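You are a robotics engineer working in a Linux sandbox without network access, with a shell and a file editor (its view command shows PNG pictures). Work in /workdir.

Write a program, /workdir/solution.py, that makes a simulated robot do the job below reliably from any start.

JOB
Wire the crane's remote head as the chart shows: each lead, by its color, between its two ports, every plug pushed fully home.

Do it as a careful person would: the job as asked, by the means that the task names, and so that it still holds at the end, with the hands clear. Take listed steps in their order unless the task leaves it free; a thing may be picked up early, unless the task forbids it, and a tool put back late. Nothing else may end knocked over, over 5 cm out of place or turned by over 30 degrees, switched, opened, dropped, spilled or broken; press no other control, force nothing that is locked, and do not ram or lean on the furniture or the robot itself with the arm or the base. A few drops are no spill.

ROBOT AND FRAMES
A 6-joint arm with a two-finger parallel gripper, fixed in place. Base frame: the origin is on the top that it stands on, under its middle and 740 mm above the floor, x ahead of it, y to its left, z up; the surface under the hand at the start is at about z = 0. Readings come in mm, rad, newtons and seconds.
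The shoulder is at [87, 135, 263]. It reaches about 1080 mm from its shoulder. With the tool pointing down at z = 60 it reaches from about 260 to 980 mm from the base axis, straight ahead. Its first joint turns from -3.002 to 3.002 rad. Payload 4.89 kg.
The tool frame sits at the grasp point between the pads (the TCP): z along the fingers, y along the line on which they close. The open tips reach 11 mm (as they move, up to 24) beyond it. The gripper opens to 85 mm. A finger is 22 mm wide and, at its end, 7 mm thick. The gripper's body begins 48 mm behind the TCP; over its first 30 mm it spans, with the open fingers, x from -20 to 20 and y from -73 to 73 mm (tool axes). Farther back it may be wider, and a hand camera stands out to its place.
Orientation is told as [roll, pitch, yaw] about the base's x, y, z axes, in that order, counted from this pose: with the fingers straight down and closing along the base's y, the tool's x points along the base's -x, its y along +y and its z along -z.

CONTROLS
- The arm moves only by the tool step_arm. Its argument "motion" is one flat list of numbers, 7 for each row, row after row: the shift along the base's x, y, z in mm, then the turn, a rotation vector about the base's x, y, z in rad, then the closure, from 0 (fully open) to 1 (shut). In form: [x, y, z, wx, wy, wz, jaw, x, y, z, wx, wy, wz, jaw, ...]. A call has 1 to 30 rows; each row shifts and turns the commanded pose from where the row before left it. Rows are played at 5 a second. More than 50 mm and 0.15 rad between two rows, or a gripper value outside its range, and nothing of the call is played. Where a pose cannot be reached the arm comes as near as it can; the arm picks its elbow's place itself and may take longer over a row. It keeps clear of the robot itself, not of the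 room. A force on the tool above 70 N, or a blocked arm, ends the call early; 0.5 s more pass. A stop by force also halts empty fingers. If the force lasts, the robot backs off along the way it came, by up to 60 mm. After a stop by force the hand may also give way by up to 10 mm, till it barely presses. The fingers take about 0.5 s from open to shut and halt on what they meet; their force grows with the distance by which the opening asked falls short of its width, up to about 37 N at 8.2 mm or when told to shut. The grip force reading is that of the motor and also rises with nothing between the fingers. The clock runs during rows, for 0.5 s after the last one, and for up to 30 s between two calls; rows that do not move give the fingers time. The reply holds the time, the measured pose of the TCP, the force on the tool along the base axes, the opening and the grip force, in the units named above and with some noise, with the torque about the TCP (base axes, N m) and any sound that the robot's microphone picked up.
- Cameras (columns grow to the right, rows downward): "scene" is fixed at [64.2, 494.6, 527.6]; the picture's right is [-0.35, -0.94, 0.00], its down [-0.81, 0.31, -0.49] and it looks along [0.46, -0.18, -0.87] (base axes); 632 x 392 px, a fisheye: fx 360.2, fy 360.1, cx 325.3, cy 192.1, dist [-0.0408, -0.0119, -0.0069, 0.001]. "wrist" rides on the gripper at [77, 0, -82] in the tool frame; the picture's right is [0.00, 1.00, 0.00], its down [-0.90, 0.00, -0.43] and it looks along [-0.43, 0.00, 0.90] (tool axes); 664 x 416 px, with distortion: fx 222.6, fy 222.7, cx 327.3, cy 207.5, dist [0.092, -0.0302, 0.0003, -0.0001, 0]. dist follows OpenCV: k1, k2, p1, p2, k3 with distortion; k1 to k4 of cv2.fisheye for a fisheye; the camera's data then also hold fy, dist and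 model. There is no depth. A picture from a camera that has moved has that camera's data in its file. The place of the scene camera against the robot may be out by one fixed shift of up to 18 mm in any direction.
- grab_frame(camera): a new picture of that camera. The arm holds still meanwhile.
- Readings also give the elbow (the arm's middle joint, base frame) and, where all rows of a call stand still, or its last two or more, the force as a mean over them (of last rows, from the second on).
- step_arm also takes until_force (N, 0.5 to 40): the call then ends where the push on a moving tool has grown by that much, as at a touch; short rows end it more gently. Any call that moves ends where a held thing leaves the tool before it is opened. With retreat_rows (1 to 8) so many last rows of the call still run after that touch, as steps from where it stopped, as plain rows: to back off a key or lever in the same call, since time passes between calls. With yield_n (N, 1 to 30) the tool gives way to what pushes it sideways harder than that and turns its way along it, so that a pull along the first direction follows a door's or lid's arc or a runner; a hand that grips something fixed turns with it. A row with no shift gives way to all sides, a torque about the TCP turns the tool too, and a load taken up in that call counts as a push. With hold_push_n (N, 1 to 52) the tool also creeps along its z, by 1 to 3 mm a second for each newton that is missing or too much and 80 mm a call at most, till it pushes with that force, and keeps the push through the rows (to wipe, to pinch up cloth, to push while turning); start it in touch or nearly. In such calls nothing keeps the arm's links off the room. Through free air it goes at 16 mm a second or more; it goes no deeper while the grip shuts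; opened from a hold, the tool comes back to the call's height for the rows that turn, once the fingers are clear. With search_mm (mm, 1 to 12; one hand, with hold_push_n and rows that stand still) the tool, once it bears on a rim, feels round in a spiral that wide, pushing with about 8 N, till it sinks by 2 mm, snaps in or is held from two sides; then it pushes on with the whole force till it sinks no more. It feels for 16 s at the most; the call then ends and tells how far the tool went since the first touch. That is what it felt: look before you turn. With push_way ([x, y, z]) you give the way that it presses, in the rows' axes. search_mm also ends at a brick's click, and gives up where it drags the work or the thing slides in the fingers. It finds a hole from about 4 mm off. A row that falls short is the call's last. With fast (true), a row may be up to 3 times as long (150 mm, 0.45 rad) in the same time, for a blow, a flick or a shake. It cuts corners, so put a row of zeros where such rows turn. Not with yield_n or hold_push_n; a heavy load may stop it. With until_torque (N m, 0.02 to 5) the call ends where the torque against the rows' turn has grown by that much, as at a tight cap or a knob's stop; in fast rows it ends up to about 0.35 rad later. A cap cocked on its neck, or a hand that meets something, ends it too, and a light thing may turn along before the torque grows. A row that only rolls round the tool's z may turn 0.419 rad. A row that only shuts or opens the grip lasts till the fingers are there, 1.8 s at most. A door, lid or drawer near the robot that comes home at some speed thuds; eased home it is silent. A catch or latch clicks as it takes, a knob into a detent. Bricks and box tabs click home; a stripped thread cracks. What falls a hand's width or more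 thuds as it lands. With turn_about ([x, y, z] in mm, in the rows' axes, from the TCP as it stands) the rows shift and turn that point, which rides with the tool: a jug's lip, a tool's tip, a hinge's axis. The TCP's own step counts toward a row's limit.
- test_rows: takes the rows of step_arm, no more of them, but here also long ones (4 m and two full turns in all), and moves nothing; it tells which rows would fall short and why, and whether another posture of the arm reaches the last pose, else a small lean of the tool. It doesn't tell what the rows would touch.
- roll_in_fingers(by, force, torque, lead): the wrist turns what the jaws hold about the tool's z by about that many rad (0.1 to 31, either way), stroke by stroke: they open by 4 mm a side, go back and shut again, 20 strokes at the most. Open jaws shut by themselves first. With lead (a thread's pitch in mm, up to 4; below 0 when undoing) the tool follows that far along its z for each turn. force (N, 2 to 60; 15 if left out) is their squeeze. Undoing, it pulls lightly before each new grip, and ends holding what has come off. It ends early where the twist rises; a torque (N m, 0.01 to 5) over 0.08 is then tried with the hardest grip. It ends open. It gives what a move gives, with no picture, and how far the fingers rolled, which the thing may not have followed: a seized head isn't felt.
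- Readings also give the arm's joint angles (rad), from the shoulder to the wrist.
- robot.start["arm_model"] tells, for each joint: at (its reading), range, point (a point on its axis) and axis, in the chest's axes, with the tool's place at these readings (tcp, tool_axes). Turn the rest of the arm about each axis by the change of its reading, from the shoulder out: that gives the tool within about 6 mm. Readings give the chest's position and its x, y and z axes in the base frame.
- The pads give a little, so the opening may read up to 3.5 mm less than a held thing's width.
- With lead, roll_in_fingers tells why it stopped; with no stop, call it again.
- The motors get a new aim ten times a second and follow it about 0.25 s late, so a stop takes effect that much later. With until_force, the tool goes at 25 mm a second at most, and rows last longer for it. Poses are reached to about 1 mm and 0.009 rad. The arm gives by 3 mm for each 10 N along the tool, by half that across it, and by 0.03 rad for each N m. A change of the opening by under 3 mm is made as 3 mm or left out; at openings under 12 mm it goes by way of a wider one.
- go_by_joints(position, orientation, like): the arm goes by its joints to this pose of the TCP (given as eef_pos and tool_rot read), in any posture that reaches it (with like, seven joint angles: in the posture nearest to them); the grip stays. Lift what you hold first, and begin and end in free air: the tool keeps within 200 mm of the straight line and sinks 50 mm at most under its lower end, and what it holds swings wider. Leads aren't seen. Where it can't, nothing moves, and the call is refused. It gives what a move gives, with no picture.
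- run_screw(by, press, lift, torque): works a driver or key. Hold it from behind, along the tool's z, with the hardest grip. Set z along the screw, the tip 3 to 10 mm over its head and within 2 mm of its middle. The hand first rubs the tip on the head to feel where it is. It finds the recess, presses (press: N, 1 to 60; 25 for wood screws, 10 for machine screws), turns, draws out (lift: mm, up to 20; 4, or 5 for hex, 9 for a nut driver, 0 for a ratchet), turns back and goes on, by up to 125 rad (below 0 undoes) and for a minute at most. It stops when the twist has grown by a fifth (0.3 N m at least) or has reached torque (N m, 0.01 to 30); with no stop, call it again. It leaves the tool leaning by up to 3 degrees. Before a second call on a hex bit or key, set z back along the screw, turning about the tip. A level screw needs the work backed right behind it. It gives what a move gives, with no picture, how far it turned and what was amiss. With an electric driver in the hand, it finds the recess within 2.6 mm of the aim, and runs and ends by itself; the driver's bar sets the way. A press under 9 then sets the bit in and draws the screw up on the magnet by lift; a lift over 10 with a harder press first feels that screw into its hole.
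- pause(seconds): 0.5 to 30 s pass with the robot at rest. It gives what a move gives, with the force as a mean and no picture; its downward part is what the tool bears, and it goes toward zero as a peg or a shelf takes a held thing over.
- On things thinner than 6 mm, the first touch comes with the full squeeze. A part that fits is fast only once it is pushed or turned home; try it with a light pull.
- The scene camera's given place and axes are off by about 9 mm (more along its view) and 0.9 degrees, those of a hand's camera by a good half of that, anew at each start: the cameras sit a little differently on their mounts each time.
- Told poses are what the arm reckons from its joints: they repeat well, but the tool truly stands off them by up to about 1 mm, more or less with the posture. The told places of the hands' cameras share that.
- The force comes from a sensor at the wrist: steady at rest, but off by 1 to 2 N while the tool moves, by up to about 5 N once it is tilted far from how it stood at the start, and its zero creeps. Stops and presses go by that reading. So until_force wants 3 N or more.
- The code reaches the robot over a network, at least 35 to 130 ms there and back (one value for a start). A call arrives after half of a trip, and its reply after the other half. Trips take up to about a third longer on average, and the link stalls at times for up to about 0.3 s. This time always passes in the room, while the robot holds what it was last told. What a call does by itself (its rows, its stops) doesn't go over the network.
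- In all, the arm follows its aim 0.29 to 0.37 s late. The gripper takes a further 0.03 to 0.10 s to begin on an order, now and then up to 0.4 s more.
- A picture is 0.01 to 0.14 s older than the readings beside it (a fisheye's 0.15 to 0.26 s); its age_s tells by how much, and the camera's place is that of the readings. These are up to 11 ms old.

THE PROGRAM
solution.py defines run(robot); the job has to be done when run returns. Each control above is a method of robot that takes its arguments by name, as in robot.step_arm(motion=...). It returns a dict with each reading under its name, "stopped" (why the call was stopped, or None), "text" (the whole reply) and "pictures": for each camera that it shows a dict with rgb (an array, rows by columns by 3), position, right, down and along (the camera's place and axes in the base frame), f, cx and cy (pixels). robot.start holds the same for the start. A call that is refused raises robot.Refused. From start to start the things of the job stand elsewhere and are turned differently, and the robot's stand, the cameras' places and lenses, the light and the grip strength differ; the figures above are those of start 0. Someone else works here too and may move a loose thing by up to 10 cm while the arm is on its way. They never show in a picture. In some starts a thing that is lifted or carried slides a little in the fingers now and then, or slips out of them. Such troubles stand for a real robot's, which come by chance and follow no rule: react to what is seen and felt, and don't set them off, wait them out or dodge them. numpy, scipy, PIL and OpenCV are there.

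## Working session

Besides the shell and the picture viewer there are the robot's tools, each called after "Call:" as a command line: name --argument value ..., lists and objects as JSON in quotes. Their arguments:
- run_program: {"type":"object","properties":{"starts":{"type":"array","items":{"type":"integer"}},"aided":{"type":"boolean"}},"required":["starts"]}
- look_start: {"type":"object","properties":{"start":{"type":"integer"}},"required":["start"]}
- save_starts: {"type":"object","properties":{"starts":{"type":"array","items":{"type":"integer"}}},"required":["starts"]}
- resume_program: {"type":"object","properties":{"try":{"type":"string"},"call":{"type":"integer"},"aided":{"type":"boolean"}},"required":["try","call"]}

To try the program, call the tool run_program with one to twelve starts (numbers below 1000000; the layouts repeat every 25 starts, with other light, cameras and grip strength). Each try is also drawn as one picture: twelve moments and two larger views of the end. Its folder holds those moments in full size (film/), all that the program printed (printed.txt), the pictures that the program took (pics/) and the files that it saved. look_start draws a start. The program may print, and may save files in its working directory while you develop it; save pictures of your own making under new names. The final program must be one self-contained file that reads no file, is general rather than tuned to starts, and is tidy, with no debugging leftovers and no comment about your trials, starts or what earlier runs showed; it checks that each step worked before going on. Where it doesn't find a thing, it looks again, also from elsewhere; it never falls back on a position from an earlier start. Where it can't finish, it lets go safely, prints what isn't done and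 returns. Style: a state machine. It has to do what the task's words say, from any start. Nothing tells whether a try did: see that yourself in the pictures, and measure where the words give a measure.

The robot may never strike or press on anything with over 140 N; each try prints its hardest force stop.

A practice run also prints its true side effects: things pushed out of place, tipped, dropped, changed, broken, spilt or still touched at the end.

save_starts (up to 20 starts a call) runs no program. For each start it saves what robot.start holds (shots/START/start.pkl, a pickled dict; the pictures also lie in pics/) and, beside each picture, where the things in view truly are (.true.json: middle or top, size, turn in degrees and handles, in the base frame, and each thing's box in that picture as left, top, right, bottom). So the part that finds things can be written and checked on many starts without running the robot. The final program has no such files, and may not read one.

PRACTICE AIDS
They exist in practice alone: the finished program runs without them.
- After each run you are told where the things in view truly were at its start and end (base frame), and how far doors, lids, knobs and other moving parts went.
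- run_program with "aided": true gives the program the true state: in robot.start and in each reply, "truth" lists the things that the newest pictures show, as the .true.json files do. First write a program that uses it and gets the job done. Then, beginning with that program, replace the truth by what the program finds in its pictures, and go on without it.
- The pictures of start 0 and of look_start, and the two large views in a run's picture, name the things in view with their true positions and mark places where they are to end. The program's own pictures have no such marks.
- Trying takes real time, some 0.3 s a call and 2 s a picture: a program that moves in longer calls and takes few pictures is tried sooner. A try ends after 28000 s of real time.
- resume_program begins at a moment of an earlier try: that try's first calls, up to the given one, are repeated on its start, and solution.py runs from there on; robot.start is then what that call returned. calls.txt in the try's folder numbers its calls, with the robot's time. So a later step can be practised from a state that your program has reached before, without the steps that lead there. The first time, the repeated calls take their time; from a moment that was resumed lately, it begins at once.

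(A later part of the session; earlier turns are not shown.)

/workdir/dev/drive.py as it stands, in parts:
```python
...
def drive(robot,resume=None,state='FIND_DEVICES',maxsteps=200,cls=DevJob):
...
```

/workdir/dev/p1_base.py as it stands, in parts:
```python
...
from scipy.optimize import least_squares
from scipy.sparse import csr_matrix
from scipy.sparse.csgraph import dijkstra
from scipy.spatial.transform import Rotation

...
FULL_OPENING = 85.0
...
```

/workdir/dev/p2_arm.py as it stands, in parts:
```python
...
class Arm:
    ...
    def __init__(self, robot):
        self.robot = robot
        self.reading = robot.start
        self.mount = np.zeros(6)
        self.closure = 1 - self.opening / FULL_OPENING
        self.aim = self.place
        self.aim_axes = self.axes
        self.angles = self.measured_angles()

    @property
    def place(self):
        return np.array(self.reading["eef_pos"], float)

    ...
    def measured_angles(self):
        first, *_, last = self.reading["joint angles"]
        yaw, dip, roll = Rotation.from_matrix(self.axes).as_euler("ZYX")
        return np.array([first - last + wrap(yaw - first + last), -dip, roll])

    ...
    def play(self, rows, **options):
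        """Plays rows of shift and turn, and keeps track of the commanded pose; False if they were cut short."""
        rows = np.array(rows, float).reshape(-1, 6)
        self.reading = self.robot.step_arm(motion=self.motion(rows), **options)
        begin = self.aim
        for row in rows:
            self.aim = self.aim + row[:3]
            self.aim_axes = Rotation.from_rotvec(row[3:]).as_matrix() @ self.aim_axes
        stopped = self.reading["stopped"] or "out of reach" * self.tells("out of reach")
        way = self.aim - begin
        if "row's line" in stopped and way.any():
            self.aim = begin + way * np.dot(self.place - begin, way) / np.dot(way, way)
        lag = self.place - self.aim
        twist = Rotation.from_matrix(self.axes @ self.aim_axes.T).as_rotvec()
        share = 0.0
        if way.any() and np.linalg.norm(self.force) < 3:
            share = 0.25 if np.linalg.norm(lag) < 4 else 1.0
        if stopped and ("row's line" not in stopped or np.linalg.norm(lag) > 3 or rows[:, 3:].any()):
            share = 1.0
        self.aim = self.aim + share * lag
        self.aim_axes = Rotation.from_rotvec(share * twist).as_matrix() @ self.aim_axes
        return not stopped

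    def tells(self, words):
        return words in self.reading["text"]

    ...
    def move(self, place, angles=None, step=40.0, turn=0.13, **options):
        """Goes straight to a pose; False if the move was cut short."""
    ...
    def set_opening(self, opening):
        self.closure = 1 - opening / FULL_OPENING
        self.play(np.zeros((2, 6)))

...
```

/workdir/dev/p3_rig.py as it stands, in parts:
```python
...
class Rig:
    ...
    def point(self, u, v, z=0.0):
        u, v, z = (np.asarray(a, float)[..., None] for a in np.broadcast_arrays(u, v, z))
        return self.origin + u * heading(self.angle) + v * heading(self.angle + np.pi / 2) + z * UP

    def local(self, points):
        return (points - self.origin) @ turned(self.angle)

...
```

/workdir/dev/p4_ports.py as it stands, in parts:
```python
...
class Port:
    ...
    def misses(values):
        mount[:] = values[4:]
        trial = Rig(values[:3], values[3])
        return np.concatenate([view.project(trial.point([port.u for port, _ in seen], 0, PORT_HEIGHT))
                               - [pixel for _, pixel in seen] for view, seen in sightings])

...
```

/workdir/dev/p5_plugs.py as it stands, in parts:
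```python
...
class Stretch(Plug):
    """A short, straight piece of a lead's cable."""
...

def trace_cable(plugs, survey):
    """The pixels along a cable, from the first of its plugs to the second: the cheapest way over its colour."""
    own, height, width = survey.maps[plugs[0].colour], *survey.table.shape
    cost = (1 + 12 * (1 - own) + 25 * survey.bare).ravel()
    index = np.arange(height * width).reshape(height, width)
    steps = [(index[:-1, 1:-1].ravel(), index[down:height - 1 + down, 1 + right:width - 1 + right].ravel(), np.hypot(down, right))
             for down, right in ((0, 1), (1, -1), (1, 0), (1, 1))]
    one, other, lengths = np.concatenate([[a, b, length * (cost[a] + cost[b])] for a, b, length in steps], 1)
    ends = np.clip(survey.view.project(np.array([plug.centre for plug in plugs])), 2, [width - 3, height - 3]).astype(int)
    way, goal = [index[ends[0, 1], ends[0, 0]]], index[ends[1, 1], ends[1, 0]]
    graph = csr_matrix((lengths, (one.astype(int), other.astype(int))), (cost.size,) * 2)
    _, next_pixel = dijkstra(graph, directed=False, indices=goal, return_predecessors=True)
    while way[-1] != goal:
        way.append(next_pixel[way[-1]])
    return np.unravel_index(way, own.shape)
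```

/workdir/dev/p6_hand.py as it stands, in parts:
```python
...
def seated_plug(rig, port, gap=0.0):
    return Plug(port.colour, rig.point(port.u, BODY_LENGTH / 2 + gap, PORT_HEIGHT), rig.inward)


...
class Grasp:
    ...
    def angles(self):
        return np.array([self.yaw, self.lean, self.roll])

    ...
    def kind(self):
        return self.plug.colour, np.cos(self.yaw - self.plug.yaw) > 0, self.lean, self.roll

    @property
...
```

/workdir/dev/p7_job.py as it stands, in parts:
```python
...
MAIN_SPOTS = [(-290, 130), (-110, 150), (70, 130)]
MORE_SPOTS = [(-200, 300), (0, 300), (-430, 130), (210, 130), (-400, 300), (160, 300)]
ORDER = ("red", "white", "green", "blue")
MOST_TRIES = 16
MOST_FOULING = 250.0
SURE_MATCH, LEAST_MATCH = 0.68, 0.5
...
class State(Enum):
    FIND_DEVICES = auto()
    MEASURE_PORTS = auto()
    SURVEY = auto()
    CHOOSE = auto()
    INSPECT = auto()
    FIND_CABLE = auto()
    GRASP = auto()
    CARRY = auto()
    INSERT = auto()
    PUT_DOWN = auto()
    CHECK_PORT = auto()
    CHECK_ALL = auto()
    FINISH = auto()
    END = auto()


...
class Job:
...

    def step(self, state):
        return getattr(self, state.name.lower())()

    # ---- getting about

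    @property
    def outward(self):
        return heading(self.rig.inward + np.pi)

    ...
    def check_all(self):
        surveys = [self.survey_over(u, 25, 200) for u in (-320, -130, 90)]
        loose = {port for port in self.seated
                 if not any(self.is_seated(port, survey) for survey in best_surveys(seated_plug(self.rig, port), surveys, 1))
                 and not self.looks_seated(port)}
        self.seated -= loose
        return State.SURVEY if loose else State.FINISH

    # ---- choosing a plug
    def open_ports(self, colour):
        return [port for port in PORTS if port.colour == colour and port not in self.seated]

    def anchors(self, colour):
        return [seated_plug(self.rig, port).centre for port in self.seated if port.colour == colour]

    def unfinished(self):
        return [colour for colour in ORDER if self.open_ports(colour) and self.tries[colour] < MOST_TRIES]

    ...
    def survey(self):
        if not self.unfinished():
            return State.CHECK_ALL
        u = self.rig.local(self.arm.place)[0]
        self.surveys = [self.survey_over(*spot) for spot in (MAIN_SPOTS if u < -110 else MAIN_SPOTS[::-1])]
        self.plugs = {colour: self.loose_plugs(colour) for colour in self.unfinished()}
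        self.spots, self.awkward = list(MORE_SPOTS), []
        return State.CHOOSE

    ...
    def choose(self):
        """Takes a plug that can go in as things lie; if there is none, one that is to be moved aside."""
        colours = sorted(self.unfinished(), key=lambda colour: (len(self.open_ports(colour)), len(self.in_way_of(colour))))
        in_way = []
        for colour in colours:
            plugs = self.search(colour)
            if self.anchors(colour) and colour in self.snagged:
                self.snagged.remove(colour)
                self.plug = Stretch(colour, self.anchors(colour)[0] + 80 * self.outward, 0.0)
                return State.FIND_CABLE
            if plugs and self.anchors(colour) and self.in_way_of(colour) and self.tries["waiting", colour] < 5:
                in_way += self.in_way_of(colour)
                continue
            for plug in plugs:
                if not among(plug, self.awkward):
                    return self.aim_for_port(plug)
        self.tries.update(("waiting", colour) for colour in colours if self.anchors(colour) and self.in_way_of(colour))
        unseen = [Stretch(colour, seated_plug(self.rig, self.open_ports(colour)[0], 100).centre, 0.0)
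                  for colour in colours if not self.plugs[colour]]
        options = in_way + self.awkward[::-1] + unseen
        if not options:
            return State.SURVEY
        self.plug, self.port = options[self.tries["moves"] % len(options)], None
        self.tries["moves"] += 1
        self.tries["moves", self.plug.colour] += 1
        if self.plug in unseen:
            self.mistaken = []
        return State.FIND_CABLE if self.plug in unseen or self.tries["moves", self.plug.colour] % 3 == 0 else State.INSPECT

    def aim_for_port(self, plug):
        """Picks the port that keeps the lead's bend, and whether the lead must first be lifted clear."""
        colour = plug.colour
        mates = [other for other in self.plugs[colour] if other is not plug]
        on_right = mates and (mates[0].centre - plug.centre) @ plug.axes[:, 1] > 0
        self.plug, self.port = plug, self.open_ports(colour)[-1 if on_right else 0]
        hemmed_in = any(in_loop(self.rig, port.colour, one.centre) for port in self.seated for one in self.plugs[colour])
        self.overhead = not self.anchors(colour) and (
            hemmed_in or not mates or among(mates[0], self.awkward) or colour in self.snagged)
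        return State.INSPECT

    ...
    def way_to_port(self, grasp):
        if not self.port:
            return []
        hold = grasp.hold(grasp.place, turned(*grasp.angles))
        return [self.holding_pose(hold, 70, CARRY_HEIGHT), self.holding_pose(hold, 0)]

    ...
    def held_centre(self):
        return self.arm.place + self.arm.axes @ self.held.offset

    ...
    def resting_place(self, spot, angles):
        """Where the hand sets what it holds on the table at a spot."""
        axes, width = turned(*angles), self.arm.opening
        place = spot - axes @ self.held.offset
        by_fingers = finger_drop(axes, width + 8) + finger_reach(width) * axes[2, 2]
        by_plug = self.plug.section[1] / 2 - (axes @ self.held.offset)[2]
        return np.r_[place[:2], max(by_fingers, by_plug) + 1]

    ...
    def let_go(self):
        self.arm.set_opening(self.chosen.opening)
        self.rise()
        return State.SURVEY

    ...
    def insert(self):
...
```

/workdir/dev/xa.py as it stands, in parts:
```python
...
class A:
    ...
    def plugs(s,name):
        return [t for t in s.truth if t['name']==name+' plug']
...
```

```bash
cd /workdir && sed -n '421,$p' dev/p7_job.py; cat dev/lib.py dev/drive.py; cat tmp/sol_drive.py
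```

```text
        return State.SURVEY

    # ---- plugging in

    def holding_pose(self, hold, gap, height=PORT_HEIGHT):
        """The hand's pose that brings a plug, held so, before its port, gap short of home."""
        centre = seated_plug(self.rig, self.port, gap).centre + (height - PORT_HEIGHT) * UP
        yaw = hold.yaw + self.swing()
        angles = (yaw + wrap(2 * (self.rig.inward - yaw)) / 2, hold.lean, 0.0)
        return centre - turned(*angles) @ hold.offset, angles

    def gap(self):
        """How far the held plug is from home."""
        return self.rig.local(self.held_centre())[1] - BODY_LENGTH / 2

    def way_overhead(self):
        """Poses that lift the whole lead clear of the others and pay it out over free table toward its port."""
        rig, colour = self.rig, self.plug.colour
        front, angles = self.holding_pose(self.held, 70, CARRY_HEIGHT)
        area = np.stack(np.meshgrid(*[np.arange(-80, 81, 4)] * 2, [3 - HANGING_HEIGHT]), -1).reshape(-1, 3)
        lanes = {turn: np.r_[front[:2], HANGING_HEIGHT] - 260 * heading(rig.inward + np.radians(turn))
                 for turn in range(-60, 61, 10)}
        turn = min(lanes, key=lambda turn: abs(turn) + 5 * overreach(lanes[turn], angles)
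                   + 0.2 * covered(lanes[turn] + area, self.surveys).sum())
        u, v, _ = rig.local(self.arm.aim)
        top, hanging = rig.point(u, max(v, 160), HANGING_HEIGHT), within_reach(lanes[turn], angles)
        return [(within_reach(top, self.arm.angles), self.arm.angles), (hanging, angles),
                (within_reach((hanging + front) / 2 + 50 * UP, angles), angles)]

    def carry(self):
        arm, colour = self.arm, self.plug.colour
        arm.shift((CARRY_HEIGHT - self.plug.centre[2]) * UP, step=15)
        way = self.way_overhead() if self.overhead else []
        way += [self.holding_pose(self.held, 70, CARRY_HEIGHT),
                self.holding_pose(self.held, NOSES[colour][0] + 14, PORT_HEIGHT + 14)]
        self.snagged.discard(colour)
        for pose in way:
            if not (self.holds() and self.travel(*pose, step=20, until_force=MOST_PULL)):
                if self.holds():
                    self.snagged.add(colour)
                return State.PUT_DOWN
        return State.INSERT if self.holds() else State.PUT_DOWN

    def at_rim(self):
        return self.gap() > NOSES[self.port.colour][0] - 2.8

    def push_home(self, rest):
        """Pushes on in short steps till the plug has snapped in and is home; False if it is stopped before."""
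        arm, snapped = self.arm, False
        for _ in range(14):
            before = self.gap()
            arm.play([np.r_[-2.5 * self.outward, 0, 0, 0], np.zeros(6), np.zeros(6)])
            snapped |= arm.tells("snap")
            push = (arm.force - rest) @ self.outward
            on_rim = before - self.gap() < 0.55 and self.at_rim()
            if push > 19 or push > 9 and (snapped or on_rim) or self.gap() < -5:
                break
        return snapped

    def press(self, rows, force, **options):
        """Plays rows under a steady push toward the port; True if the plug snapped in."""
        arm = self.arm
        arm.play(rows, hold_push_n=force, push_way=(-self.outward).tolist(), **options)
        arm.aim, arm.aim_axes, arm.angles = arm.place, arm.axes, arm.measured_angles()
        return arm.tells("snap")

    def rock(self):
        """Rocks a wedged plug up and down about its tip, pushing all the while."""
        self.arm.set_opening(0)
        for way in (1, -1, -1, 1) * 3:
            tip = self.held_centre() - (BODY_LENGTH / 2 + NOSES[self.port.colour][0]) * self.outward
            rows = [np.r_[0, 0, 0, way * np.radians(2) * heading(self.rig.angle)]] * 4
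            if self.press(rows, 18, turn_about=(tip - self.arm.place).tolist()):
                self.press(np.zeros((3, 6)), 15)
                return True
        return False

    def insert(self):
        arm, gap = self.arm, NOSES[self.port.colour][0] + 4
        arm.move(*self.holding_pose(self.held, gap), step=10)
        arm.shift(seated_plug(self.rig, self.port, gap).centre - self.held_centre())
        if self.port.colour == "white":
            arm.set_opening(BODIES["white"][0] - 5)
        rest = arm.force
        home = self.push_home(rest)
        if not home and self.at_rim():
            arm.move(arm.place + self.outward)
            home = self.press(np.zeros((3, 6)), 10, search_mm=5) or self.push_home(rest)
        if not (home or not self.at_rim() and self.rock()):
            arm.move(arm.place + 25 * self.outward, step=6)
            return State.PUT_DOWN
        self.misses[self.chosen.kind] -= 1
        arm.shift(self.outward * ((arm.force - rest) @ self.outward - 3) / 2.7)
        arm.set_opening(arm.opening + 14)
        return State.CHECK_PORT

    def finish(self):
        self.arm.set_opening(FULL_OPENING)
        if self.rig:
            u, v, z = self.rig.local(self.arm.place)
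            self.arm.move(self.rig.point(u, max(v, 180), max(z, 220)), (self.arm.angles[0], 0.0))
        missing = [f"{port.colour} plug in {port}" for port in PORTS if port not in self.seated]
        print("Not done: " + ", ".join(missing) if missing else "All eight plugs are home.")
        return State.END


def run(robot):
    job, state = Job(robot), State.FIND_DEVICES
    while state is not State.END:
        state = job.step(state)
import glob,os,pickle,sys
for _f in sorted(glob.glob('/workdir/dev/p[0-9]*.py')):
    exec(compile(open(_f).read(),_f,'exec'))
def oldviews(d):
    out=[]
    for f in sorted(glob.glob(f'{d}/e*.pkl'),key=lambda f:int(f.split('/e')[-1][:-4])):
        o=pickle.load(open(f,'rb'))
        if 'wrist' in o['pictures']:
            v=View(o['pictures']['wrist'],o['reading']['eef_pos'],o['reading']['grip_width'],np.zeros(6)); v.truth=o.get('truth'); out.append(v)
    return out
def grid(ims,cols,name='/workdir/tmp/g.png'):
    ims=[np.uint8(np.clip(i if i.ndim==3 else np.dstack([i]*3),0,255)) for i in ims]
    h=max(i.shape[0] for i in ims); w=max(i.shape[1] for i in ims)
    ims=[np.pad(i,((0,h-i.shape[0]),(0,w-i.shape[1]),(0,0))) for i in ims]
    while len(ims)%cols: ims.append(ims[0]*0)
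    cv2.imwrite(name,np.vstack([np.hstack(ims[i:i+cols]) for i in range(0,len(ims),cols)])[:,:,::-1])
def label(im,t,y=14):
    im=np.ascontiguousarray(np.uint8(np.clip(im if im.ndim==3 else np.dstack([im]*3),0,255))); cv2.putText(im,str(t),(3,y),0,0.45,(255,0,255),1); return im
class Rec:
    """dev wrapper: logs each picture's readings and truth"""
    def __init__(s,robot):
        s.r=robot; s.start=robot.start; s.Refused=robot.Refused; s.last=robot.start; s.meta=[]; s.tag=''; s.truth=robot.start.get('truth'); s.calls=0; s.mount=np.zeros(6); s.log=open('moves.txt','w')
    def step_arm(s,**k):
        o=s.r.step_arm(**k); s.last=o; s.calls+=1
        ex=[l for l in o['text'].split('\n') if l.startswith(('heard','the tool went','mean force','out of reach'))]
        print(s.calls,s.tag,'t',o['time'],len(k['motion'])//7,{a:b for a,b in k.items() if a!='motion'},o['eef_pos'],o['tool_rot'],'F',o['contact_force'],'w',o['grip_width'],o['grip_force'],'q7',o['joint angles'][-1],(o['stopped'] or '')[:90],ex,file=s.log,flush=True)
        return o
    def __getattr__(s,n):
        f=getattr(s.r,n)
        def g(**k):
            s.calls+=1; o=f(**k); print(s.calls,n,o['text'][:150].replace('\n',' '),file=s.log,flush=True); return o
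        return g
    def grab_frame(s,camera):
        o=s.r.grab_frame(camera=camera); s.calls+=1
        s.truth=o.get('truth')
        if camera=='wrist':
            s.meta.append(dict(tag=s.tag,tcp=s.last['eef_pos'],opening=s.last['grip_width'],truth=s.truth,call=s.calls,mount=np.array(s.mount)))
            pickle.dump(s.meta,open('meta.pkl','wb'))
            print(s.calls,'PIC',len(s.meta)-1,s.tag,file=s.log,flush=True)
        return o
import json
def rundirs(pat):
    return sorted(glob.glob('/workdir/runs/'+pat),key=lambda d:(int(d.split('/')[-1].split('_')[0]),int(''.join(c for c in d.split('start')[-1].split('_')[0] if c.isdigit()))))
def views(d,tag=None,mount=None,idx=None):
    meta=pickle.load(open(d+'/meta.pkl','rb')); fs=sorted(glob.glob(d+'/pics/*_wrist.png'),key=lambda f:int(f.split('/')[-1].split('_')[0]))[-len(meta):]
    out=[]
    for i,(m,f) in enumerate(zip(meta,fs)):
        if tag is not None and not m['tag'].startswith(tag): continue
        if idx is not None and i not in idx: continue
        p=json.load(open(f[:-4]+'.json')); p['rgb']=cv2.imread(f)[:,:,::-1].copy()
        v=View(p,m['tcp'],m['opening'],m.get('mount',np.zeros(6)) if mount is None else mount); v.truth=m['truth']; v.tag=m['tag']; v.file=f; v.told=np.array(p['position']); v.i=i; out.append(v)
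    return out
def showmaps(maps,table=None):
    im=np.zeros(maps['red'].shape+(3,))
    for c,k in (('red',(255,0,0)),('green',(0,220,0)),('blue',(40,70,255)),('white',(255,255,255))): im+=maps[c][...,None]*k
    if table is not None: im=im*(0.35+0.65*table[...,None])+(1-table[...,None])*[40,0,40]
    return im
def dataset():
    C=pickle.load(open('/workdir/tmp/cal.pkl','rb'))
    return [(d,Rig(o,a),m) for d,(o,a,m) in C.items() if not d.endswith('23')]
def trueplugs(truth,colour=None):
    out=[]
    for t in truth or []:
        if t['name'].endswith('plug') and (colour is None or t['name'].startswith(colour)):
            c=t['name'].split()[0]; y=np.radians(t['yaw']+90); p=np.radians(t['tilt']-90)
            out.append(Plug(c,np.array(t['centre'])-turned(y,p)[:,0]*NOSES[c][0]/2,y,p))
    return out
def drawplug(im,view,p,col=(255,0,255),k=1,off=(0,0)):
    for part in p.outlines():
        cv2.polylines(im,[np.int32(cv2.convexHull(np.float32((view.project(part)-off+.5)*k-.5))*16)],True,col,1,cv2.LINE_AA,4)
"""dev driver: runs the Job with logging against the truth"""
from dev.lib import *
import dev.lib as L, time, traceback
D=np.radians
def fmt(x,n=1): return '('+','.join(('%.'+str(n)+'f')%v for v in np.atleast_1d(x))+')'
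class DevJob(Job):
    def __init__(s,r):
        super().__init__(r); s.r=r; r.mount=s.arm.mount; s.out=open('log.txt','w'); s.brief=[]; s.hist=[]; s.notes=[]
    def log(s,*a): print(*a,file=s.out,flush=True)
    def near(s,col,pt):
        T=trueplugs(s.r.truth,col)
        return min(T,key=lambda q:np.linalg.norm(q.centre-pt)) if T else None
    def desc(s,p):
        t='%s%s%s h%.0f'%(p.colour[0].upper(),'c' if isinstance(p,Stretch) else '',fmt(s.rig.local(p.centre),0),np.degrees(wrap(p.yaw-s.rig.inward)))
        if isinstance(p,Stretch): return t
        t+=' m%.2f'%p.match+(' p%.0f'%np.degrees(p.pitch) if p.pitch else '')
        q=s.near(p.colour,p.centre)
        if q:
            e=(p.centre-q.centre)@q.axes; dy=np.degrees(wrap(p.yaw-q.yaw))
            if np.abs(e).max()>2 or abs(dy)>4 or abs(np.degrees(q.pitch-p.pitch))>3: t+=' ERR%s dy%.0f tp%.0f'%(fmt(e,0),dy,np.degrees(q.pitch))
        return t
    def is_seated(s,port,survey):
        e=seated_plug(s.rig,port); f=refine(e,[survey],(3,3,0,.05,0)); ok=super().is_seated(port,survey)
        q=s.near(port.colour,e.centre)
        if not ok or f.match<.65: s.notes.append('seated?%s %s m%.2f%s true%s'%(port.u,ok,f.match,fmt(s.rig.local(f.centre)-s.rig.local(e.centre),0),q and fmt(s.rig.local(q.centre)-s.rig.local(e.centre),0)))
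        return ok
    def best_grasp(s,*o):
        g=super().best_grasp(*o)
        if g: s.notes.append('{%sL%.0f%s b%.0f%s op%.0f%s f%.0f c%.0f}'%('F' if not g.kind[1] else '',np.degrees(g.lean),' r%.0f'%np.degrees(g.roll) if g.roll else '',g.back,' hi' if g.lift>2 else '',g.opening,' sw%.0f'%np.degrees(s.swing()) if s.port else '',g.fouling(s.close_ups),clearance(s.rig,g.place,g.angles,g.opening,s.seated)))
        else: s.notes.append('{none of %d}'%len(list(o[0])))
        return g
    def clear_spot(s,a):
        o=super().clear_spot(a); s.notes.append('to'+fmt(s.rig.local(o)[:2],0)+(' TIP' if a[2] else '')); return o
    def push_home(s,rest):
        a=s.arm; P=a.play; T=[]
        def play(rows,**k):
            o=P(rows,**k); F=(a.force-rest)@turned(s.rig.angle); T.append('%.1f:%.0f%s%s'%(s.gap(),F[1],'(%.0f,%.0f)'%(F[0],F[2]) if max(abs(F[0]),abs(F[2]))>4 else '','S' if 'snap' in a.reading['text'] else '')); return o
        a.play=play; o=super().push_home(rest); a.play=P; s.notes.append(' '.join(T[-1:] if o else T[-4:]))
        return o
    def press(s,rows,force,**k):
        o=super().press(rows,force,**k); s.notes.append('%s%.1f%s'%('srch' if 'search_mm' in k else 'r',s.gap(),'S'*o))
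        b='srch' if 'search_mm' in k else 'rock'
        if s.brief[-1:]!=[b]: s.brief.append(b)
        return o
    def carry(s):
        o=super().carry()
        if o.name=='INSERT' and s.r.truth is not None:
            s.arm.look(); q=s.near(s.port.colour,s.arm.place)
            if q:
                e=(q.centre-s.held_centre())@turned(s.rig.inward); dy=np.degrees(wrap(q.yaw-s.rig.inward))
                s.notes.append('%s p%.0f'%(fmt(e),np.degrees(q.pitch))+(' y%.0f'%dy if abs(dy)>2 else ''))
        return o
    def step(s,state):
        s.r.tag=state.name; c0=s.r.calls; n0=len(s.r.meta); t0=time.process_time(); s.notes=[]
        nxt=super().step(state); n=state.name; x=''
        if n=='MEASURE_PORTS':
            x='%s %.2f %s'%(fmt(s.rig.origin),np.degrees(s.rig.angle),fmt(s.arm.mount*[1,1,1,1e3,1e3,1e3])); pickle.dump((s.rig.origin,s.rig.angle,s.arm.mount),open('cal.pkl','wb'))
        if n=='SURVEY': x=' '.join(c[0].upper()+fmt(s.rig.local(p.centre)[:2],0) for c,ps in s.plugs.items() for p in ps) if nxt.name=='CHOOSE' else ''
        if n in('INSPECT','FIND_CABLE'): x=s.desc(s.plug)+' >%s%s'%(int(s.port.u) if s.port else 'aside',' HIGH' if s.port and s.overhead else '')
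        if n=='GRASP': x='w%.1f'%s.arm.opening
        s.log('[%d|%d] %s -> %s'%(c0,n0,n,nxt.name),x,*s.notes,'cpu%.1f'%(time.process_time()-t0))
        s.hist.append(dict(call=s.r.calls,next=nxt.name,seated=[PORTS.index(p) for p in s.seated])); pickle.dump(s.hist,open('hist.pkl','wb'))
        c=s.plug.colour[0] if s.plug else ''
        tag={('INSPECT','CHOOSE'):'?',('FIND_CABLE','GRASP'):'tug',('FIND_CABLE','SURVEY'):'notug',('GRASP','SURVEY'):'miss',('GRASP','PUT_DOWN'):'tip' if s.tipping else 'bad' if s.port else 'mv',('CARRY','PUT_DOWN'):'snag' if s.snagged else 'lost',('INSERT','PUT_DOWN'):'noins',('CHECK_ALL','SURVEY'):'POPPED',('MEASURE_PORTS','FIND_DEVICES'):'recal',('FIND_DEVICES','FIND_DEVICES'):'refind'}.get((n,nxt.name))
        if tag: s.brief.append(c+':'+tag)
        if n=='CHECK_PORT': s.brief.append(c.upper()+'^'*bool(s.overhead)+('' if s.port in s.seated else '!'))
        return nxt
def drive(robot,resume=None,state='FIND_DEVICES',maxsteps=200,cls=DevJob):
    r=Rec(robot); job=cls(r); state=State[state]; t0=time.time()
    if resume:
        d,call=resume; o,an,m=pickle.load(open('/workdir/runs/'+d+'/cal.pkl','rb')); job.arm.mount[:]=m; job.rig=Rig(o,an); pickle.dump((o,an,m),open('cal.pkl','wb')); r.calls=call
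        if os.path.exists('/workdir/runs/'+d+'/hist.pkl'):
            h=[h for h in pickle.load(open('/workdir/runs/'+d+'/hist.pkl','rb')) if h['call']<=call]
            if h: job.seated={PORTS[i] for i in h[-1]['seated']}
    try:
        for _ in range(maxsteps):
            if state is State.END: break
            state=job.step(state)
    except Exception: traceback.print_exc(file=sys.stdout)
    mv=open('moves.txt').read()
    print(' '.join(job.brief),'|',{w:mv.count(w) for w in ('blocked','pop','thud','leaves','left the','slid','out of reach') if w in mv},'| calls',r.calls,'pics',len(r.meta),'t',r.last['time'])
    return job
import sys; sys.path.insert(0,"/workdir")
from dev.drive import *
def run(robot):
    drive(robot,maxsteps=220)
```

```bash
cd /workdir && cat tmp/tr2.py; grep -h "pop" runs/029_start13/moves.txt | head -3; cat tmp/lg.py tmp/pm.py; ls runs | tail -30; nproc
```

```text
import sys,time; sys.path.insert(0,'/workdir')
from dev.lib import *
ims=[]
for d,rig,m in dataset():
    n=int(d.split('start')[-1])
    if n not in (1,3,8,13,19,21): continue
    V=views(d,mount=m,tag='plugA'); T=trueplugs(V[0].truth,'white') or trueplugs(V[-1].truth,'white')
    mid=np.mean([p.centre-115*heading(p.yaw) for p in trueplugs(V[-1].truth,'white')],0)
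    v=max(V,key=lambda v:sample(v.clear(),v.project(mid[None]))[0]/np.linalg.norm(v.place-mid)); s=Survey(v,rig)
    off=np.clip(v.project(mid)-[110,80],0,None).astype(int); cut=lambda im:cv2.resize(np.uint8(np.clip(im,0,255))[off[1]:off[1]+160,off[0]:off[0]+220],None,fx=2,fy=2,interpolation=cv2.INTER_NEAREST)
    r=np.float32(v.rgb[...,0]); rel=cv2.GaussianBlur(r,(0,0),.6)/(cv2.medianBlur(v.rgb[...,0],21)+1.)
    ims+=[label(cut(v.rgb),'%d d%.0f'%(n,np.linalg.norm(v.place-mid))),cut(showmaps(s.maps,s.table))]
grid(ims,4)
248 CARRY t 371.6 14 {'until_force': 6.0} [545.1, -604.0, 399.2] [0.0, -0.002, 3.138] F [0.0, 1.1, 0.2] w 15.2 34.6 q7 2.077  ['heard: pop']
import sys,re,glob
d=glob.glob('/workdir/runs/'+sys.argv[1])[0]; lo=int(sys.argv[2]) if len(sys.argv)>2 else 0; hi=int(sys.argv[3]) if len(sys.argv)>3 else 9999; line=''
for l in open(d+'/log.txt'):
    l=re.sub(r' *cpu[\d.]+','',l.rstrip())
    m=re.match(r'\[(\d+)\|(\d+)\] (\w+) -> (\w+) ?(.*)',l)
    if not m: continue
    c=int(m.group(1)); s,n,x=m.group(3,4,5); x=x.strip()
    if not lo<=c<=hi or s in('CHOOSE','FIND_DEVICES','MEASURE_PORTS'): continue
    if s=='SURVEY': print(line); line='[%s|%s]'%m.group(1,2)+(' '+x+' ::' if len(sys.argv)>4 else '')
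    elif s in('INSPECT','FIND_CABLE'): line+=' #%s '%m.group(2)+x
    elif s=='GRASP': line+=' G'+x+('' if n!='SURVEY' else ' MISS')
    elif s=='CARRY': line+=' C'+x+('' if n=='INSERT' else ' STOP')
    elif s=='INSERT': line+=' I '+x
    elif s=='CHECK_PORT': line+=' ok '+x
    else: line+=' '+s+' '+x
print(line)
"""pm.py RUN idx-list [maps] : pictures (and maps) of a run"""
import sys
from dev.lib import *
ims=[]
for spec in sys.argv[2:]:
    r,idx=spec.split(':'); d=rundirs(r)[0]; o,an,m=pickle.load(open(d+'/cal.pkl','rb')); rig=Rig(o,an)
    V=views(d,mount=m,idx=[int(i) for i in idx.split(',')])
    for v in V:
        ims.append(label(v.rgb,f'{r} {v.i} {v.tag}'))
        if sys.argv[1]=='m': S=Survey(v,rig); ims.append(showmaps(S.maps,S.table))
sc=0.75 if len(ims)>9 else 1
grid([cv2.resize(np.uint8(np.clip(i,0,255)),None,fx=sc,fy=sc,interpolation=cv2.INTER_AREA) for i in ims],4 if sc<1 else (2 if len(ims) in(2,4) else 3))
020_start3
021_start0
022_start1
022_start3
022_start4
022_start5
022_start6
022_start8
023_start10
023_start11
023_start12
023_start13
023_start14
023_start15
023_start16
023_start7
023_start9
024_start0
025_start0
026_start0
027_start13
027_start2
027_start8
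028_start13
029_start10
029_start13
029_start14
029_start16
029_start7
030_start2
2
```

```bash
cd /workdir && python - <<'E'
import re
def sub(f,a,b,n=1):
    s=open(f).read(); assert s.count(a)>=1,(f,a); open(f,'w').write(s.replace(a,b,n))
# prototype out of the way
s=open('dev/p5_plugs.py').read(); i=s.index('\n\ndef trace_cable'); open('tmp/trace_proto.py','w').write(s[i:]); open('dev/p5_plugs.py','w').write(s[:i])
sub('dev/p1_base.py','from scipy.sparse import csr_matrix\nfrom scipy.sparse.csgraph import dijkstra\n','')
sub('dev/p6_hand.py','> 0, self.lean, self.roll\n','> 0, self.lean\n')
sub('dev/p2_arm.py','        self.angles = self.measured_angles()\n\n    @property\n    def place','        self.angles = self.measured_angles()\n        self.heard_pop = False\n\n    @property\n    def place')
sub('dev/p2_arm.py','        begin = self.aim\n','        self.heard_pop |= self.tells("pop")\n        begin = self.aim\n')
J='dev/p7_job.py'
sub(J,'''        self.seated -= loose
        return State.SURVEY if loose else State.FINISH''','''        self.seated -= loose
        self.arm.heard_pop = False
        return State.SURVEY if self.unfinished() else State.FINISH''')
sub(J,'''        if not self.unfinished():
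            return State.CHECK_ALL''','''        if self.arm.heard_pop or not self.unfinished():
            return State.CHECK_ALL''')
sub(J,'''        if not self.port:
            self.misses[self.chosen.kind] -= 1
        if arm.opening < 3''','''        if tipping or not self.port:
            self.misses[self.chosen.kind] -= 1
        if arm.opening < 3''')
sub(J,'''        unseen = [Stretch(colour, seated_plug(self.rig, self.open_ports(colour)[0], 100).centre, 0.0)
                  for colour in colours if not self.plugs[colour]]
''','''        unseen = [self.likely_stretch(colour) for colour in colours if not self.plugs[colour]]
''')
sub(J,'''                self.plug = Stretch(colour, self.anchors(colour)[0] + 80 * self.outward, 0.0)
''','''                self.plug = self.likely_stretch(colour)
''')
sub(J,'''    def aim_for_port(self, plug):''','''    def likely_stretch(self, colour):
        """Where to look for a lead's cable: out from its seated plug, or else along the row; elsewhere each time."""
        count = self.tries[colour]
        places = [anchor + (80 + 60 * (count % 3)) * self.outward for anchor in self.anchors(colour)]
        places = places or [self.rig.point(*spot) for spot in MAIN_SPOTS + MORE_SPOTS]
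        return Stretch(colour, places[count % len(places)], 0.0)

    def aim_for_port(self, plug):''')
sub(J,'    CHECK_ALL = auto()\n','    CHECK_ALL = auto()\n    RECOVER = auto()\n')
sub(J,'''    def step(self, state):
        return getattr(self, state.name.lower())()
''','''    def step(self, state):
        try:
            return getattr(self, state.name.lower())()
        except (self.arm.robot.Refused, ValueError, cv2.error) as trouble:
            print(f"{state.name} failed: {trouble}")
            self.tries["troubles"] += 1
            return State.RECOVER if self.tries["troubles"] <= MOST_TROUBLES else State.END
''')
sub(J,'MOST_TRIES = 16\n','MOST_TRIES, MOST_TROUBLES = 16, 6\n')
sub(J,'''    def finish(self):
        self.arm.set_opening(FULL_OPENING)
        if self.rig:
            u, v, z = self.rig.local(self.arm.place)
            self.arm.move(self.rig.point(u, max(v, 180), max(z, 220)), (self.arm.angles[0], 0.0))
        missing = [f"{port.colour} plug in {port}" for port in PORTS if port not in self.seated]
        print("Not done: " + ", ".join(missing) if missing else "All eight plugs are home.")
        return State.END
''','''    # ---- ending

    def recover(self):
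        """After a state has failed: sets down what the fingers hold and takes the job up again."""
        arm = self.arm
        arm.aim, arm.aim_axes, arm.angles = arm.place, arm.axes, arm.measured_angles()
        if arm.reading["grip_force"] > 10 and self.held:
            arm.move(self.resting_place(self.held_centre(), arm.angles), step=4, until_force=6)
            self.let_go()
        if self.tries["troubles"] >= MOST_TROUBLES:
            return State.FINISH
        return State.SURVEY if self.surveys else State.FIND_DEVICES

    def finish(self):
        self.arm.set_opening(FULL_OPENING)
        if self.rig:
            u, v, z = self.rig.local(self.arm.place)
            self.arm.move(self.rig.point(u, max(v, 180), max(z, 220)), (self.arm.angles[0], 0.0))
        return State.END
''')
sub(J,'''        state = job.step(state)
''','''        state = job.step(state)
    missing = [f"{port.colour} plug in {port}" for port in PORTS if port not in job.seated]
    print("Not done: " + ", ".join(missing) if missing else "All eight plugs are home.")
''')
sub('dev/drive.py',"('CHECK_ALL','SURVEY'):'POPPED'","('CHECK_ALL','SURVEY'):'POPPED',('RECOVER','SURVEY'):'RECOVER'")
sub('dev/drive.py',"    print(' '.join(job.brief),'|',","    print(' '.join(job.brief),'|',len(job.seated),")
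E
cp tmp/sol_drive.py solution.py; python -c "
import sys; sys.path.insert(0,'/workdir')
from dev.drive import *"
```

```text
(no output)
```

Call:
run_program --starts '[0,2,17,18,19,20,21,22,23,24]' --aided true

```text
start 0: the program ran to its end; ended at 563 s after 367 calls; force stops 0; side effects: none; picture: runs/031_start0/film.png
truly, at the start (base frame, mm): red lead middle [781.0, 295.0, 3.0]; red plug middle [678.0, 346.0, 7.0], turned 77.0 degrees; red plug middle [666.0, 295.0, 7.0], turned 77.0 degrees; green lead middle [726.0, 426.0, 3.0]; green plug middle [598.0, 457.0, 7.0], turned 88.0 degrees; green plug middle [596.0, 405.0, 7.0], turned 88.0 degrees; blue lead middle [378.0, 549.0, 3.0]; blue plug middle [500.0, 499.0, 7.0], turned -124.0 degrees; blue plug middle [471.0, 456.0, 7.0], turned -124.0 degrees; white lead middle [336.0, 318.0, 3.0]; white plug middle [447.0, 347.0, 7.0], turned -89.0 degrees; white plug middle [449.0, 295.0, 7.0], turned -89.0 degrees; wiring chart middle [520.0, -18.0, 183.0], turned -180.0 degrees
truly, at the end (base frame, mm): red lead middle [752.0, 350.0, 22.0]; red plug middle [700.0, 242.0, 40.0], turned 180.0 degrees; red plug middle [805.0, 242.0, 40.0], turned -180.0 degrees; green lead middle [564.0, 362.0, 20.0]; green plug middle [485.0, 240.0, 40.0], turned 180.0 degrees; green plug middle [640.0, 240.0, 40.0], turned -180.0 degrees; blue lead middle [502.0, 362.0, 21.0]; blue plug middle [580.0, 240.0, 40.0], turned -180.0 degrees; blue plug middle [425.0, 240.0, 40.0], turned -180.0 degrees; white lead middle [308.0, 350.0, 20.0]; white plug middle [365.0, 242.0, 40.0], turned -180.0 degrees; white plug middle [250.0, 242.0, 39.0], turned 179.0 degrees; wiring chart middle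 [520.0, -18.0, 183.0], turned -180.0 degrees
R R W W G G B B | 8 {'out of reach': 1} | calls 367 pics 99 t 562.9

start 2: the program ran to its end; ended at 514 s after 368 calls; force stops 0; side effects: none; picture: runs/031_start2/film.png
truly, at the start (base frame, mm): red lead middle [760.0, 303.0, 4.0]; red plug middle [663.0, 363.0, 7.0], turned 72.0 degrees; red plug middle [645.0, 313.0, 7.0], turned 71.0 degrees; green lead middle [649.0, 358.0, 3.0]; green plug middle [538.0, 429.0, 7.0], turned 69.0 degrees; green plug middle [520.0, 380.0, 7.0], turned 69.0 degrees; blue lead middle [312.0, 393.0, 4.0]; blue plug middle [427.0, 451.0, 7.0], turned -77.0 degrees; blue plug middle [445.0, 402.0, 7.0], turned -73.0 degrees; white lead middle [270.0, 358.0, 4.0]; white plug middle [382.0, 320.0, 7.0], turned -117.0 degrees; white plug middle [352.0, 281.0, 7.0], turned -120.0 degrees; wiring chart middle [520.0, -18.0, 183.0], turned -180.0 degrees
truly, at the end (base frame, mm): red lead middle [751.0, 350.0, 22.0]; red plug middle [700.0, 242.0, 40.0], turned 180.0 degrees; red plug middle [805.0, 242.0, 40.0], turned -180.0 degrees; green lead middle [564.0, 362.0, 20.0]; green plug middle [485.0, 240.0, 40.0], turned 180.0 degrees; green plug middle [640.0, 240.0, 40.0], turned -180.0 degrees; blue lead middle [465.0, 349.0, 24.0]; blue plug middle [580.0, 240.0, 40.0], turned -180.0 degrees; blue plug middle [425.0, 240.0, 40.0], turned -180.0 degrees; white lead middle [327.0, 345.0, 22.0]; white plug middle [365.0, 242.0, 40.0], turned 180.0 degrees; white plug middle [250.0, 242.0, 40.0], turned 180.0 degrees; wiring chart middle [520.0, -18.0, 183.0], turned -180.0 degrees
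R R W W G G B B | 8 {'out of reach': 1} | calls 368 pics 99 t 514.5

start 17: the program ran to its end; ended at 557 s after 376 calls; force stops 0; side effects: none; picture: runs/031_start17/film.png
truly, at the start (base frame, mm): red lead middle [288.0, -849.0, 3.0]; red plug middle [344.0, -749.0, 7.0], turned -18.0 degrees; red plug middle [295.0, -734.0, 7.0], turned -18.0 degrees; green lead middle [430.0, -826.0, 3.0]; green plug middle [464.0, -699.0, 7.0], turned -4.0 degrees; green plug middle [412.0, -696.0, 7.0], turned -4.0 degrees; blue lead middle [414.0, -367.0, 3.0]; blue plug middle [495.0, -471.0, 7.0], turned -154.0 degrees; blue plug middle [448.0, -494.0, 7.0], turned -154.0 degrees; white lead middle [401.0, -463.0, 4.0]; white plug middle [413.0, -577.0, 7.0], turned 172.0 degrees; white plug middle [361.0, -570.0, 7.0], turned 172.0 degrees
truly, at the end (base frame, mm): red lead middle [350.0, -801.0, 22.0]; red plug middle [241.0, -750.0, 40.0], turned 90.0 degrees; red plug middle [241.0, -855.0, 40.0], turned 90.0 degrees; green lead middle [362.0, -615.0, 18.0]; green plug middle [240.0, -535.0, 39.0], turned 90.0 degrees; green plug middle [239.0, -690.0, 40.0], turned 90.0 degrees; blue lead middle [348.0, -515.0, 22.0]; blue plug middle [239.0, -630.0, 40.0], turned 90.0 degrees; blue plug middle [239.0, -475.0, 40.0], turned 90.0 degrees; white lead middle [346.0, -378.0, 25.0]; white plug middle [242.0, -415.0, 40.0], turned 90.0 degrees; white plug middle [242.0, -300.0, 40.0], turned 90.0 degrees
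R R W W G srch rock G B B | 8 {'out of reach': 1} | calls 376 pics 99 t 556.8

start 18: the program ran to its end; ended at 584 s after 380 calls; force stops 0; side effects: none; picture: runs/031_start18/film.png
truly, at the start (base frame, mm): red lead middle [787.0, -411.0, 3.0]; red plug middle [708.0, -327.0, 7.0], turned 56.0 degrees; red plug middle [679.0, -370.0, 7.0], turned 56.0 degrees; green lead middle [846.0, -283.0, 3.0]; green plug middle [784.0, -167.0, 7.0], turned 39.0 degrees; green plug middle [744.0, -200.0, 7.0], turned 39.0 degrees; blue lead middle [668.0, 53.0, 3.0]; blue plug middle [722.0, -67.0, 7.0], turned -167.0 degrees; blue plug middle [672.0, -79.0, 7.0], turned -167.0 degrees; white lead middle [508.0, -57.0, 3.0]; white plug middle [616.0, -96.0, 7.0], turned -123.0 degrees; white plug middle [588.0, -140.0, 7.0], turned -123.0 degrees
truly, at the end (base frame, mm): red lead middle [745.0, -321.0, 21.0]; red plug middle [630.0, -360.0, 40.0], turned 135.0 degrees; red plug middle [705.0, -434.0, 40.0], turned 135.0 degrees; green lead middle [620.0, -179.0, 20.0]; green plug middle [477.0, -209.0, 40.0], turned 135.0 degrees; green plug middle [586.0, -318.0, 40.0], turned 135.0 degrees; blue lead middle [575.0, -134.0, 21.0]; blue plug middle [544.0, -276.0, 40.0], turned 135.0 degrees; blue plug middle [434.0, -166.0, 40.0], turned 135.0 degrees; white lead middle [429.0, -8.0, 20.0]; white plug middle [393.0, -123.0, 40.0], turned 135.0 degrees; white plug middle [312.0, -41.0, 40.0], turned 135.0 degrees; wiring chart middle [312.0, -414.0, 183.0], turned 135.0 degrees
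R R w:? W^ W G G B B | 8 {'out of reach': 1} | calls 380 pics 103 t 583.8

start 19: the program ran to its end; ended at 657 s after 428 calls; force stops 0; side effects: none; picture: runs/031_start19/film.png
truly, at the start (base frame, mm): blue lead middle [324.0, -346.0, 3.0]; blue plug middle [402.0, -444.0, 7.0], turned -143.0 degrees; blue plug middle [361.0, -475.0, 7.0], turned -143.0 degrees; white lead middle [371.0, -498.0, 7.0]; white plug middle [295.0, -571.0, 6.0], turned 147.0 degrees
truly, at the end (base frame, mm): red lead middle [349.0, -802.0, 22.0]; red plug middle [240.0, -750.0, 40.0], turned 90.0 degrees; green lead middle [347.0, -635.0, 43.0]; green plug middle [239.0, -535.0, 40.0], turned 90.0 degrees; green plug middle [239.0, -690.0, 40.0], turned 90.0 degrees; blue lead middle [360.0, -563.0, 20.0]; blue plug middle [239.0, -629.0, 40.0], turned 90.0 degrees; blue plug middle [238.0, -475.0, 40.0], turned 90.0 degrees; white lead middle [342.0, -359.0, 20.0]; white plug middle [240.0, -415.0, 40.0], turned 90.0 degrees; white plug middle [240.0, -300.0, 40.0], turned 90.0 degrees; wiring chart middle [-20.0, -570.0, 183.0], turned 90.0 degrees
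srch rock r:noins R R W W G G B B | 8 {'out of reach': 2} | calls 428 pics 108 t 657.2

start 20: the program ran to its end; ended at 655 s after 425 calls; force stops 0; side effects: none; picture: runs/031_start20/film.png
truly, at the start (base frame, mm): red lead middle [682.0, 269.0, 5.0]; red plug middle [587.0, 322.0, 7.0], turned 65.0 degrees; red plug middle [565.0, 275.0, 7.0], turned 65.0 degrees; green lead middle [816.0, 358.0, 3.0]; green plug middle [704.0, 428.0, 7.0], turned 70.0 degrees; green plug middle [686.0, 379.0, 7.0], turned 70.0 degrees; blue lead middle [330.0, 379.0, 4.0]; blue plug middle [444.0, 436.0, 7.0], turned -83.0 degrees; blue plug middle [465.0, 387.0, 7.0], turned -79.0 degrees; white lead middle [372.0, 352.0, 3.0]; white plug middle [486.0, 333.0, 7.0], turned -113.0 degrees; white plug middle [465.0, 285.0, 7.0], turned -113.0 degrees
truly, at the end (base frame, mm): red lead middle [733.0, 345.0, 28.0]; red plug middle [700.0, 242.0, 40.0], turned -101.0 degrees; red plug middle [805.0, 242.0, 40.0], turned -180.0 degrees; green lead middle [599.0, 346.0, 16.0]; green plug middle [485.0, 240.0, 40.0], turned 180.0 degrees; green plug middle [640.0, 240.0, 40.0], turned 180.0 degrees; blue lead middle [501.0, 362.0, 20.0]; blue plug middle [580.0, 240.0, 40.0], turned -180.0 degrees; blue plug middle [425.0, 240.0, 40.0], turned 180.0 degrees; white lead middle [307.0, 350.0, 20.0]; white plug middle [365.0, 242.0, 40.0], turned -180.0 degrees; white plug middle [250.0, 242.0, 39.0], turned 179.0 degrees
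W srch rock w:noins W R G^ R G B B | 8 {'out of reach': 1} | calls 425 pics 108 t 654.8

start 21: the program ran to its end; ended at 1211 s after 779 calls; force stops 0; side effects: none; picture: runs/031_start21/film.png
truly, at the start (base frame, mm): red lead middle [766.0, 287.0, 3.0]; red plug middle [664.0, 335.0, 7.0], turned 75.0 degrees; red plug middle [650.0, 285.0, 7.0], turned 75.0 degrees; green lead middle [691.0, 365.0, 3.0]; green plug middle [586.0, 436.0, 7.0], turned 59.0 degrees; green plug middle [559.0, 391.0, 7.0], turned 59.0 degrees; blue lead middle [291.0, 346.0, 4.0]; blue plug middle [374.0, 446.0, 7.0], turned -55.0 degrees; blue plug middle [409.0, 407.0, 7.0], turned -50.0 degrees; white lead middle [264.0, 309.0, 6.0]; white plug middle [378.0, 339.0, 7.0], turned -84.0 degrees; white plug middle [373.0, 286.0, 7.0], turned -86.0 degrees
truly, at the end (base frame, mm): red lead middle [748.0, 350.0, 22.0]; red plug middle [700.0, 242.0, 40.0], turned 180.0 degrees; red plug middle [805.0, 242.0, 40.0], turned -179.0 degrees; green lead middle [551.0, 360.0, 16.0]; green plug middle [485.0, 240.0, 40.0], turned 180.0 degrees; green plug middle [640.0, 240.0, 40.0], turned -180.0 degrees; blue lead middle [533.0, 360.0, 25.0]; blue plug middle [580.0, 240.0, 40.0], turned -179.0 degrees; blue plug middle [665.0, 466.0, 8.0], turned -158.0 degrees; white lead middle [365.0, 321.0, 37.0]; white plug middle [368.0, 243.0, 40.0], turned 169.0 degrees; white plug middle [251.0, 242.0, 40.0], turned 177.0 degrees; wiring chart middle [520.0, -18.0, 183.0], turned -180.0 degrees
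srch R R W W G G b:tip b:tip B b:tip b:? b:tip b:tip b:tip b:? b:tip b:? b:tug b:mv b:? b:tip b:? b:tip b:? b:tug b:mv b:? b:tip b:? b:tip b:tip b:? b:tug b:mv | 7 {'out of reach': 3} | calls 779 pics 220 t 1210.8

start 22: the program ran to its end; ended at 778 s after 506 calls; force stops 0; side effects: none; picture: runs/031_start22/film.png
truly, at the start (base frame, mm): red lead middle [363.0, -764.0, 3.0]; red plug middle [344.0, -647.0, 7.0], turned 36.0 degrees; red plug middle [302.0, -678.0, 7.0], turned 36.0 degrees; green lead middle [421.0, -855.0, 3.0]; green plug middle [466.0, -731.0, 7.0], turned -9.0 degrees; green plug middle [415.0, -723.0, 7.0], turned -9.0 degrees; blue lead middle [401.0, -346.0, 4.0]; blue plug middle [404.0, -478.0, 7.0], turned 170.0 degrees; blue plug middle [353.0, -469.0, 7.0], turned 168.0 degrees; white lead middle [366.0, -458.0, 3.0]; white plug middle [383.0, -572.0, 7.0], turned 175.0 degrees; white plug middle [332.0, -568.0, 7.0], turned 175.0 degrees
truly, at the end (base frame, mm): red lead middle [347.0, -820.0, 22.0]; red plug middle [241.0, -750.0, 40.0], turned 90.0 degrees; red plug middle [241.0, -855.0, 40.0], turned 90.0 degrees; green lead middle [361.0, -614.0, 20.0]; green plug middle [239.0, -535.0, 40.0], turned 90.0 degrees; green plug middle [239.0, -690.0, 40.0], turned 90.0 degrees; blue lead middle [348.0, -515.0, 25.0]; blue plug middle [239.0, -630.0, 40.0], turned 90.0 degrees; blue plug middle [239.0, -475.0, 40.0], turned 90.0 degrees; white lead middle [345.0, -377.0, 21.0]; white plug middle [241.0, -415.0, 39.0], turned 89.0 degrees; white plug middle [241.0, -300.0, 40.0], turned 90.0 degrees
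R R w:lost W w:? G w:? G w:? b:? b:? b:mv srch rock W rock b:noins B B | 8 {'left the': 1, 'out of reach': 1} | calls 506 pics 136 t 777.7

start 23: the program ran to its end; ended at 540 s after 369 calls; force stops 0; side effects: none; picture: runs/031_start23/film.png
truly, at the start (base frame, mm): red lead middle [394.0, -838.0, 4.0]; red plug middle [383.0, -723.0, 7.0], turned 18.0 degrees; red plug middle [333.0, -741.0, 7.0], turned 19.0 degrees; green lead middle [409.0, -765.0, 3.0]; green plug middle [406.0, -633.0, 7.0], turned 14.0 degrees; green plug middle [355.0, -646.0, 7.0], turned 9.0 degrees; blue lead middle [458.0, -490.0, 3.0]; blue plug middle [547.0, -586.0, 7.0], turned -149.0 degrees; blue plug middle [503.0, -613.0, 7.0], turned -149.0 degrees; white lead middle [321.0, -420.0, 3.0]; white plug middle [366.0, -526.0, 7.0], turned -170.0 degrees; white plug middle [314.0, -535.0, 7.0], turned -170.0 degrees; wiring chart middle [-19.0, -570.0, 183.0], turned 90.0 degrees
truly, at the end (base frame, mm): red lead middle [350.0, -802.0, 22.0]; red plug middle [241.0, -750.0, 40.0], turned 90.0 degrees; red plug middle [241.0, -855.0, 40.0], turned 90.0 degrees; green lead middle [362.0, -614.0, 20.0]; green plug middle [239.0, -535.0, 40.0], turned 90.0 degrees; green plug middle [240.0, -690.0, 40.0], turned 90.0 degrees; blue lead middle [362.0, -551.0, 21.0]; blue plug middle [239.0, -630.0, 40.0], turned 90.0 degrees; blue plug middle [240.0, -475.0, 40.0], turned 90.0 degrees; white lead middle [349.0, -357.0, 22.0]; white plug middle [241.0, -415.0, 40.0], turned 90.0 degrees; white plug middle [242.0, -300.0, 40.0], turned 90.0 degrees; wiring chart middle [-19.0, -570.0, 183.0], turned 90.0 degrees
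R R W W G G B B | 8 {'out of reach': 1} | calls 369 pics 101 t 540.2

start 24: the program ran to its end; ended at 664 s after 438 calls; force stops 0; side effects: none; picture: runs/031_start24/film.png
truly, at the start (base frame, mm): red lead middle [819.0, -398.0, 3.0]; red plug middle [733.0, -321.0, 7.0], turned 61.0 degrees; red plug middle [708.0, -367.0, 7.0], turned 61.0 degrees; green lead middle [836.0, -256.0, 3.0]; green plug middle [775.0, -140.0, 7.0], turned 39.0 degrees; green plug middle [734.0, -172.0, 7.0], turned 39.0 degrees; blue lead middle [533.0, 15.0, 3.0]; blue plug middle [637.0, -66.0, 7.0], turned -139.0 degrees; blue plug middle [598.0, -99.0, 7.0], turned -139.0 degrees; white lead middle [495.0, -65.0, 3.0]; white plug middle [573.0, -149.0, 7.0], turned -151.0 degrees; white plug middle [528.0, -175.0, 7.0], turned -151.0 degrees; wiring chart middle [331.0, -431.0, 183.0], turned 135.0 degrees
truly, at the end (base frame, mm): red lead middle [744.0, -320.0, 21.0]; red plug middle [630.0, -360.0, 40.0], turned 135.0 degrees; red plug middle [705.0, -434.0, 40.0], turned 135.0 degrees; green lead middle [620.0, -178.0, 21.0]; green plug middle [477.0, -209.0, 40.0], turned 135.0 degrees; green plug middle [586.0, -318.0, 40.0], turned 135.0 degrees; blue lead middle [575.0, -134.0, 20.0]; blue plug middle [544.0, -276.0, 40.0], turned 135.0 degrees; blue plug middle [434.0, -166.0, 40.0], turned 135.0 degrees; white lead middle [422.0, -15.0, 20.0]; white plug middle [313.0, -42.0, 40.0], turned 134.0 degrees; white plug middle [394.0, -122.0, 39.0], turned 135.0 degrees; wiring chart middle [331.0, -431.0, 183.0], turned 135.0 degrees
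R R srch rock w:noins W srch rock W B B G G | 8 {'out of reach': 5} | calls 438 pics 108 t 664.0
```

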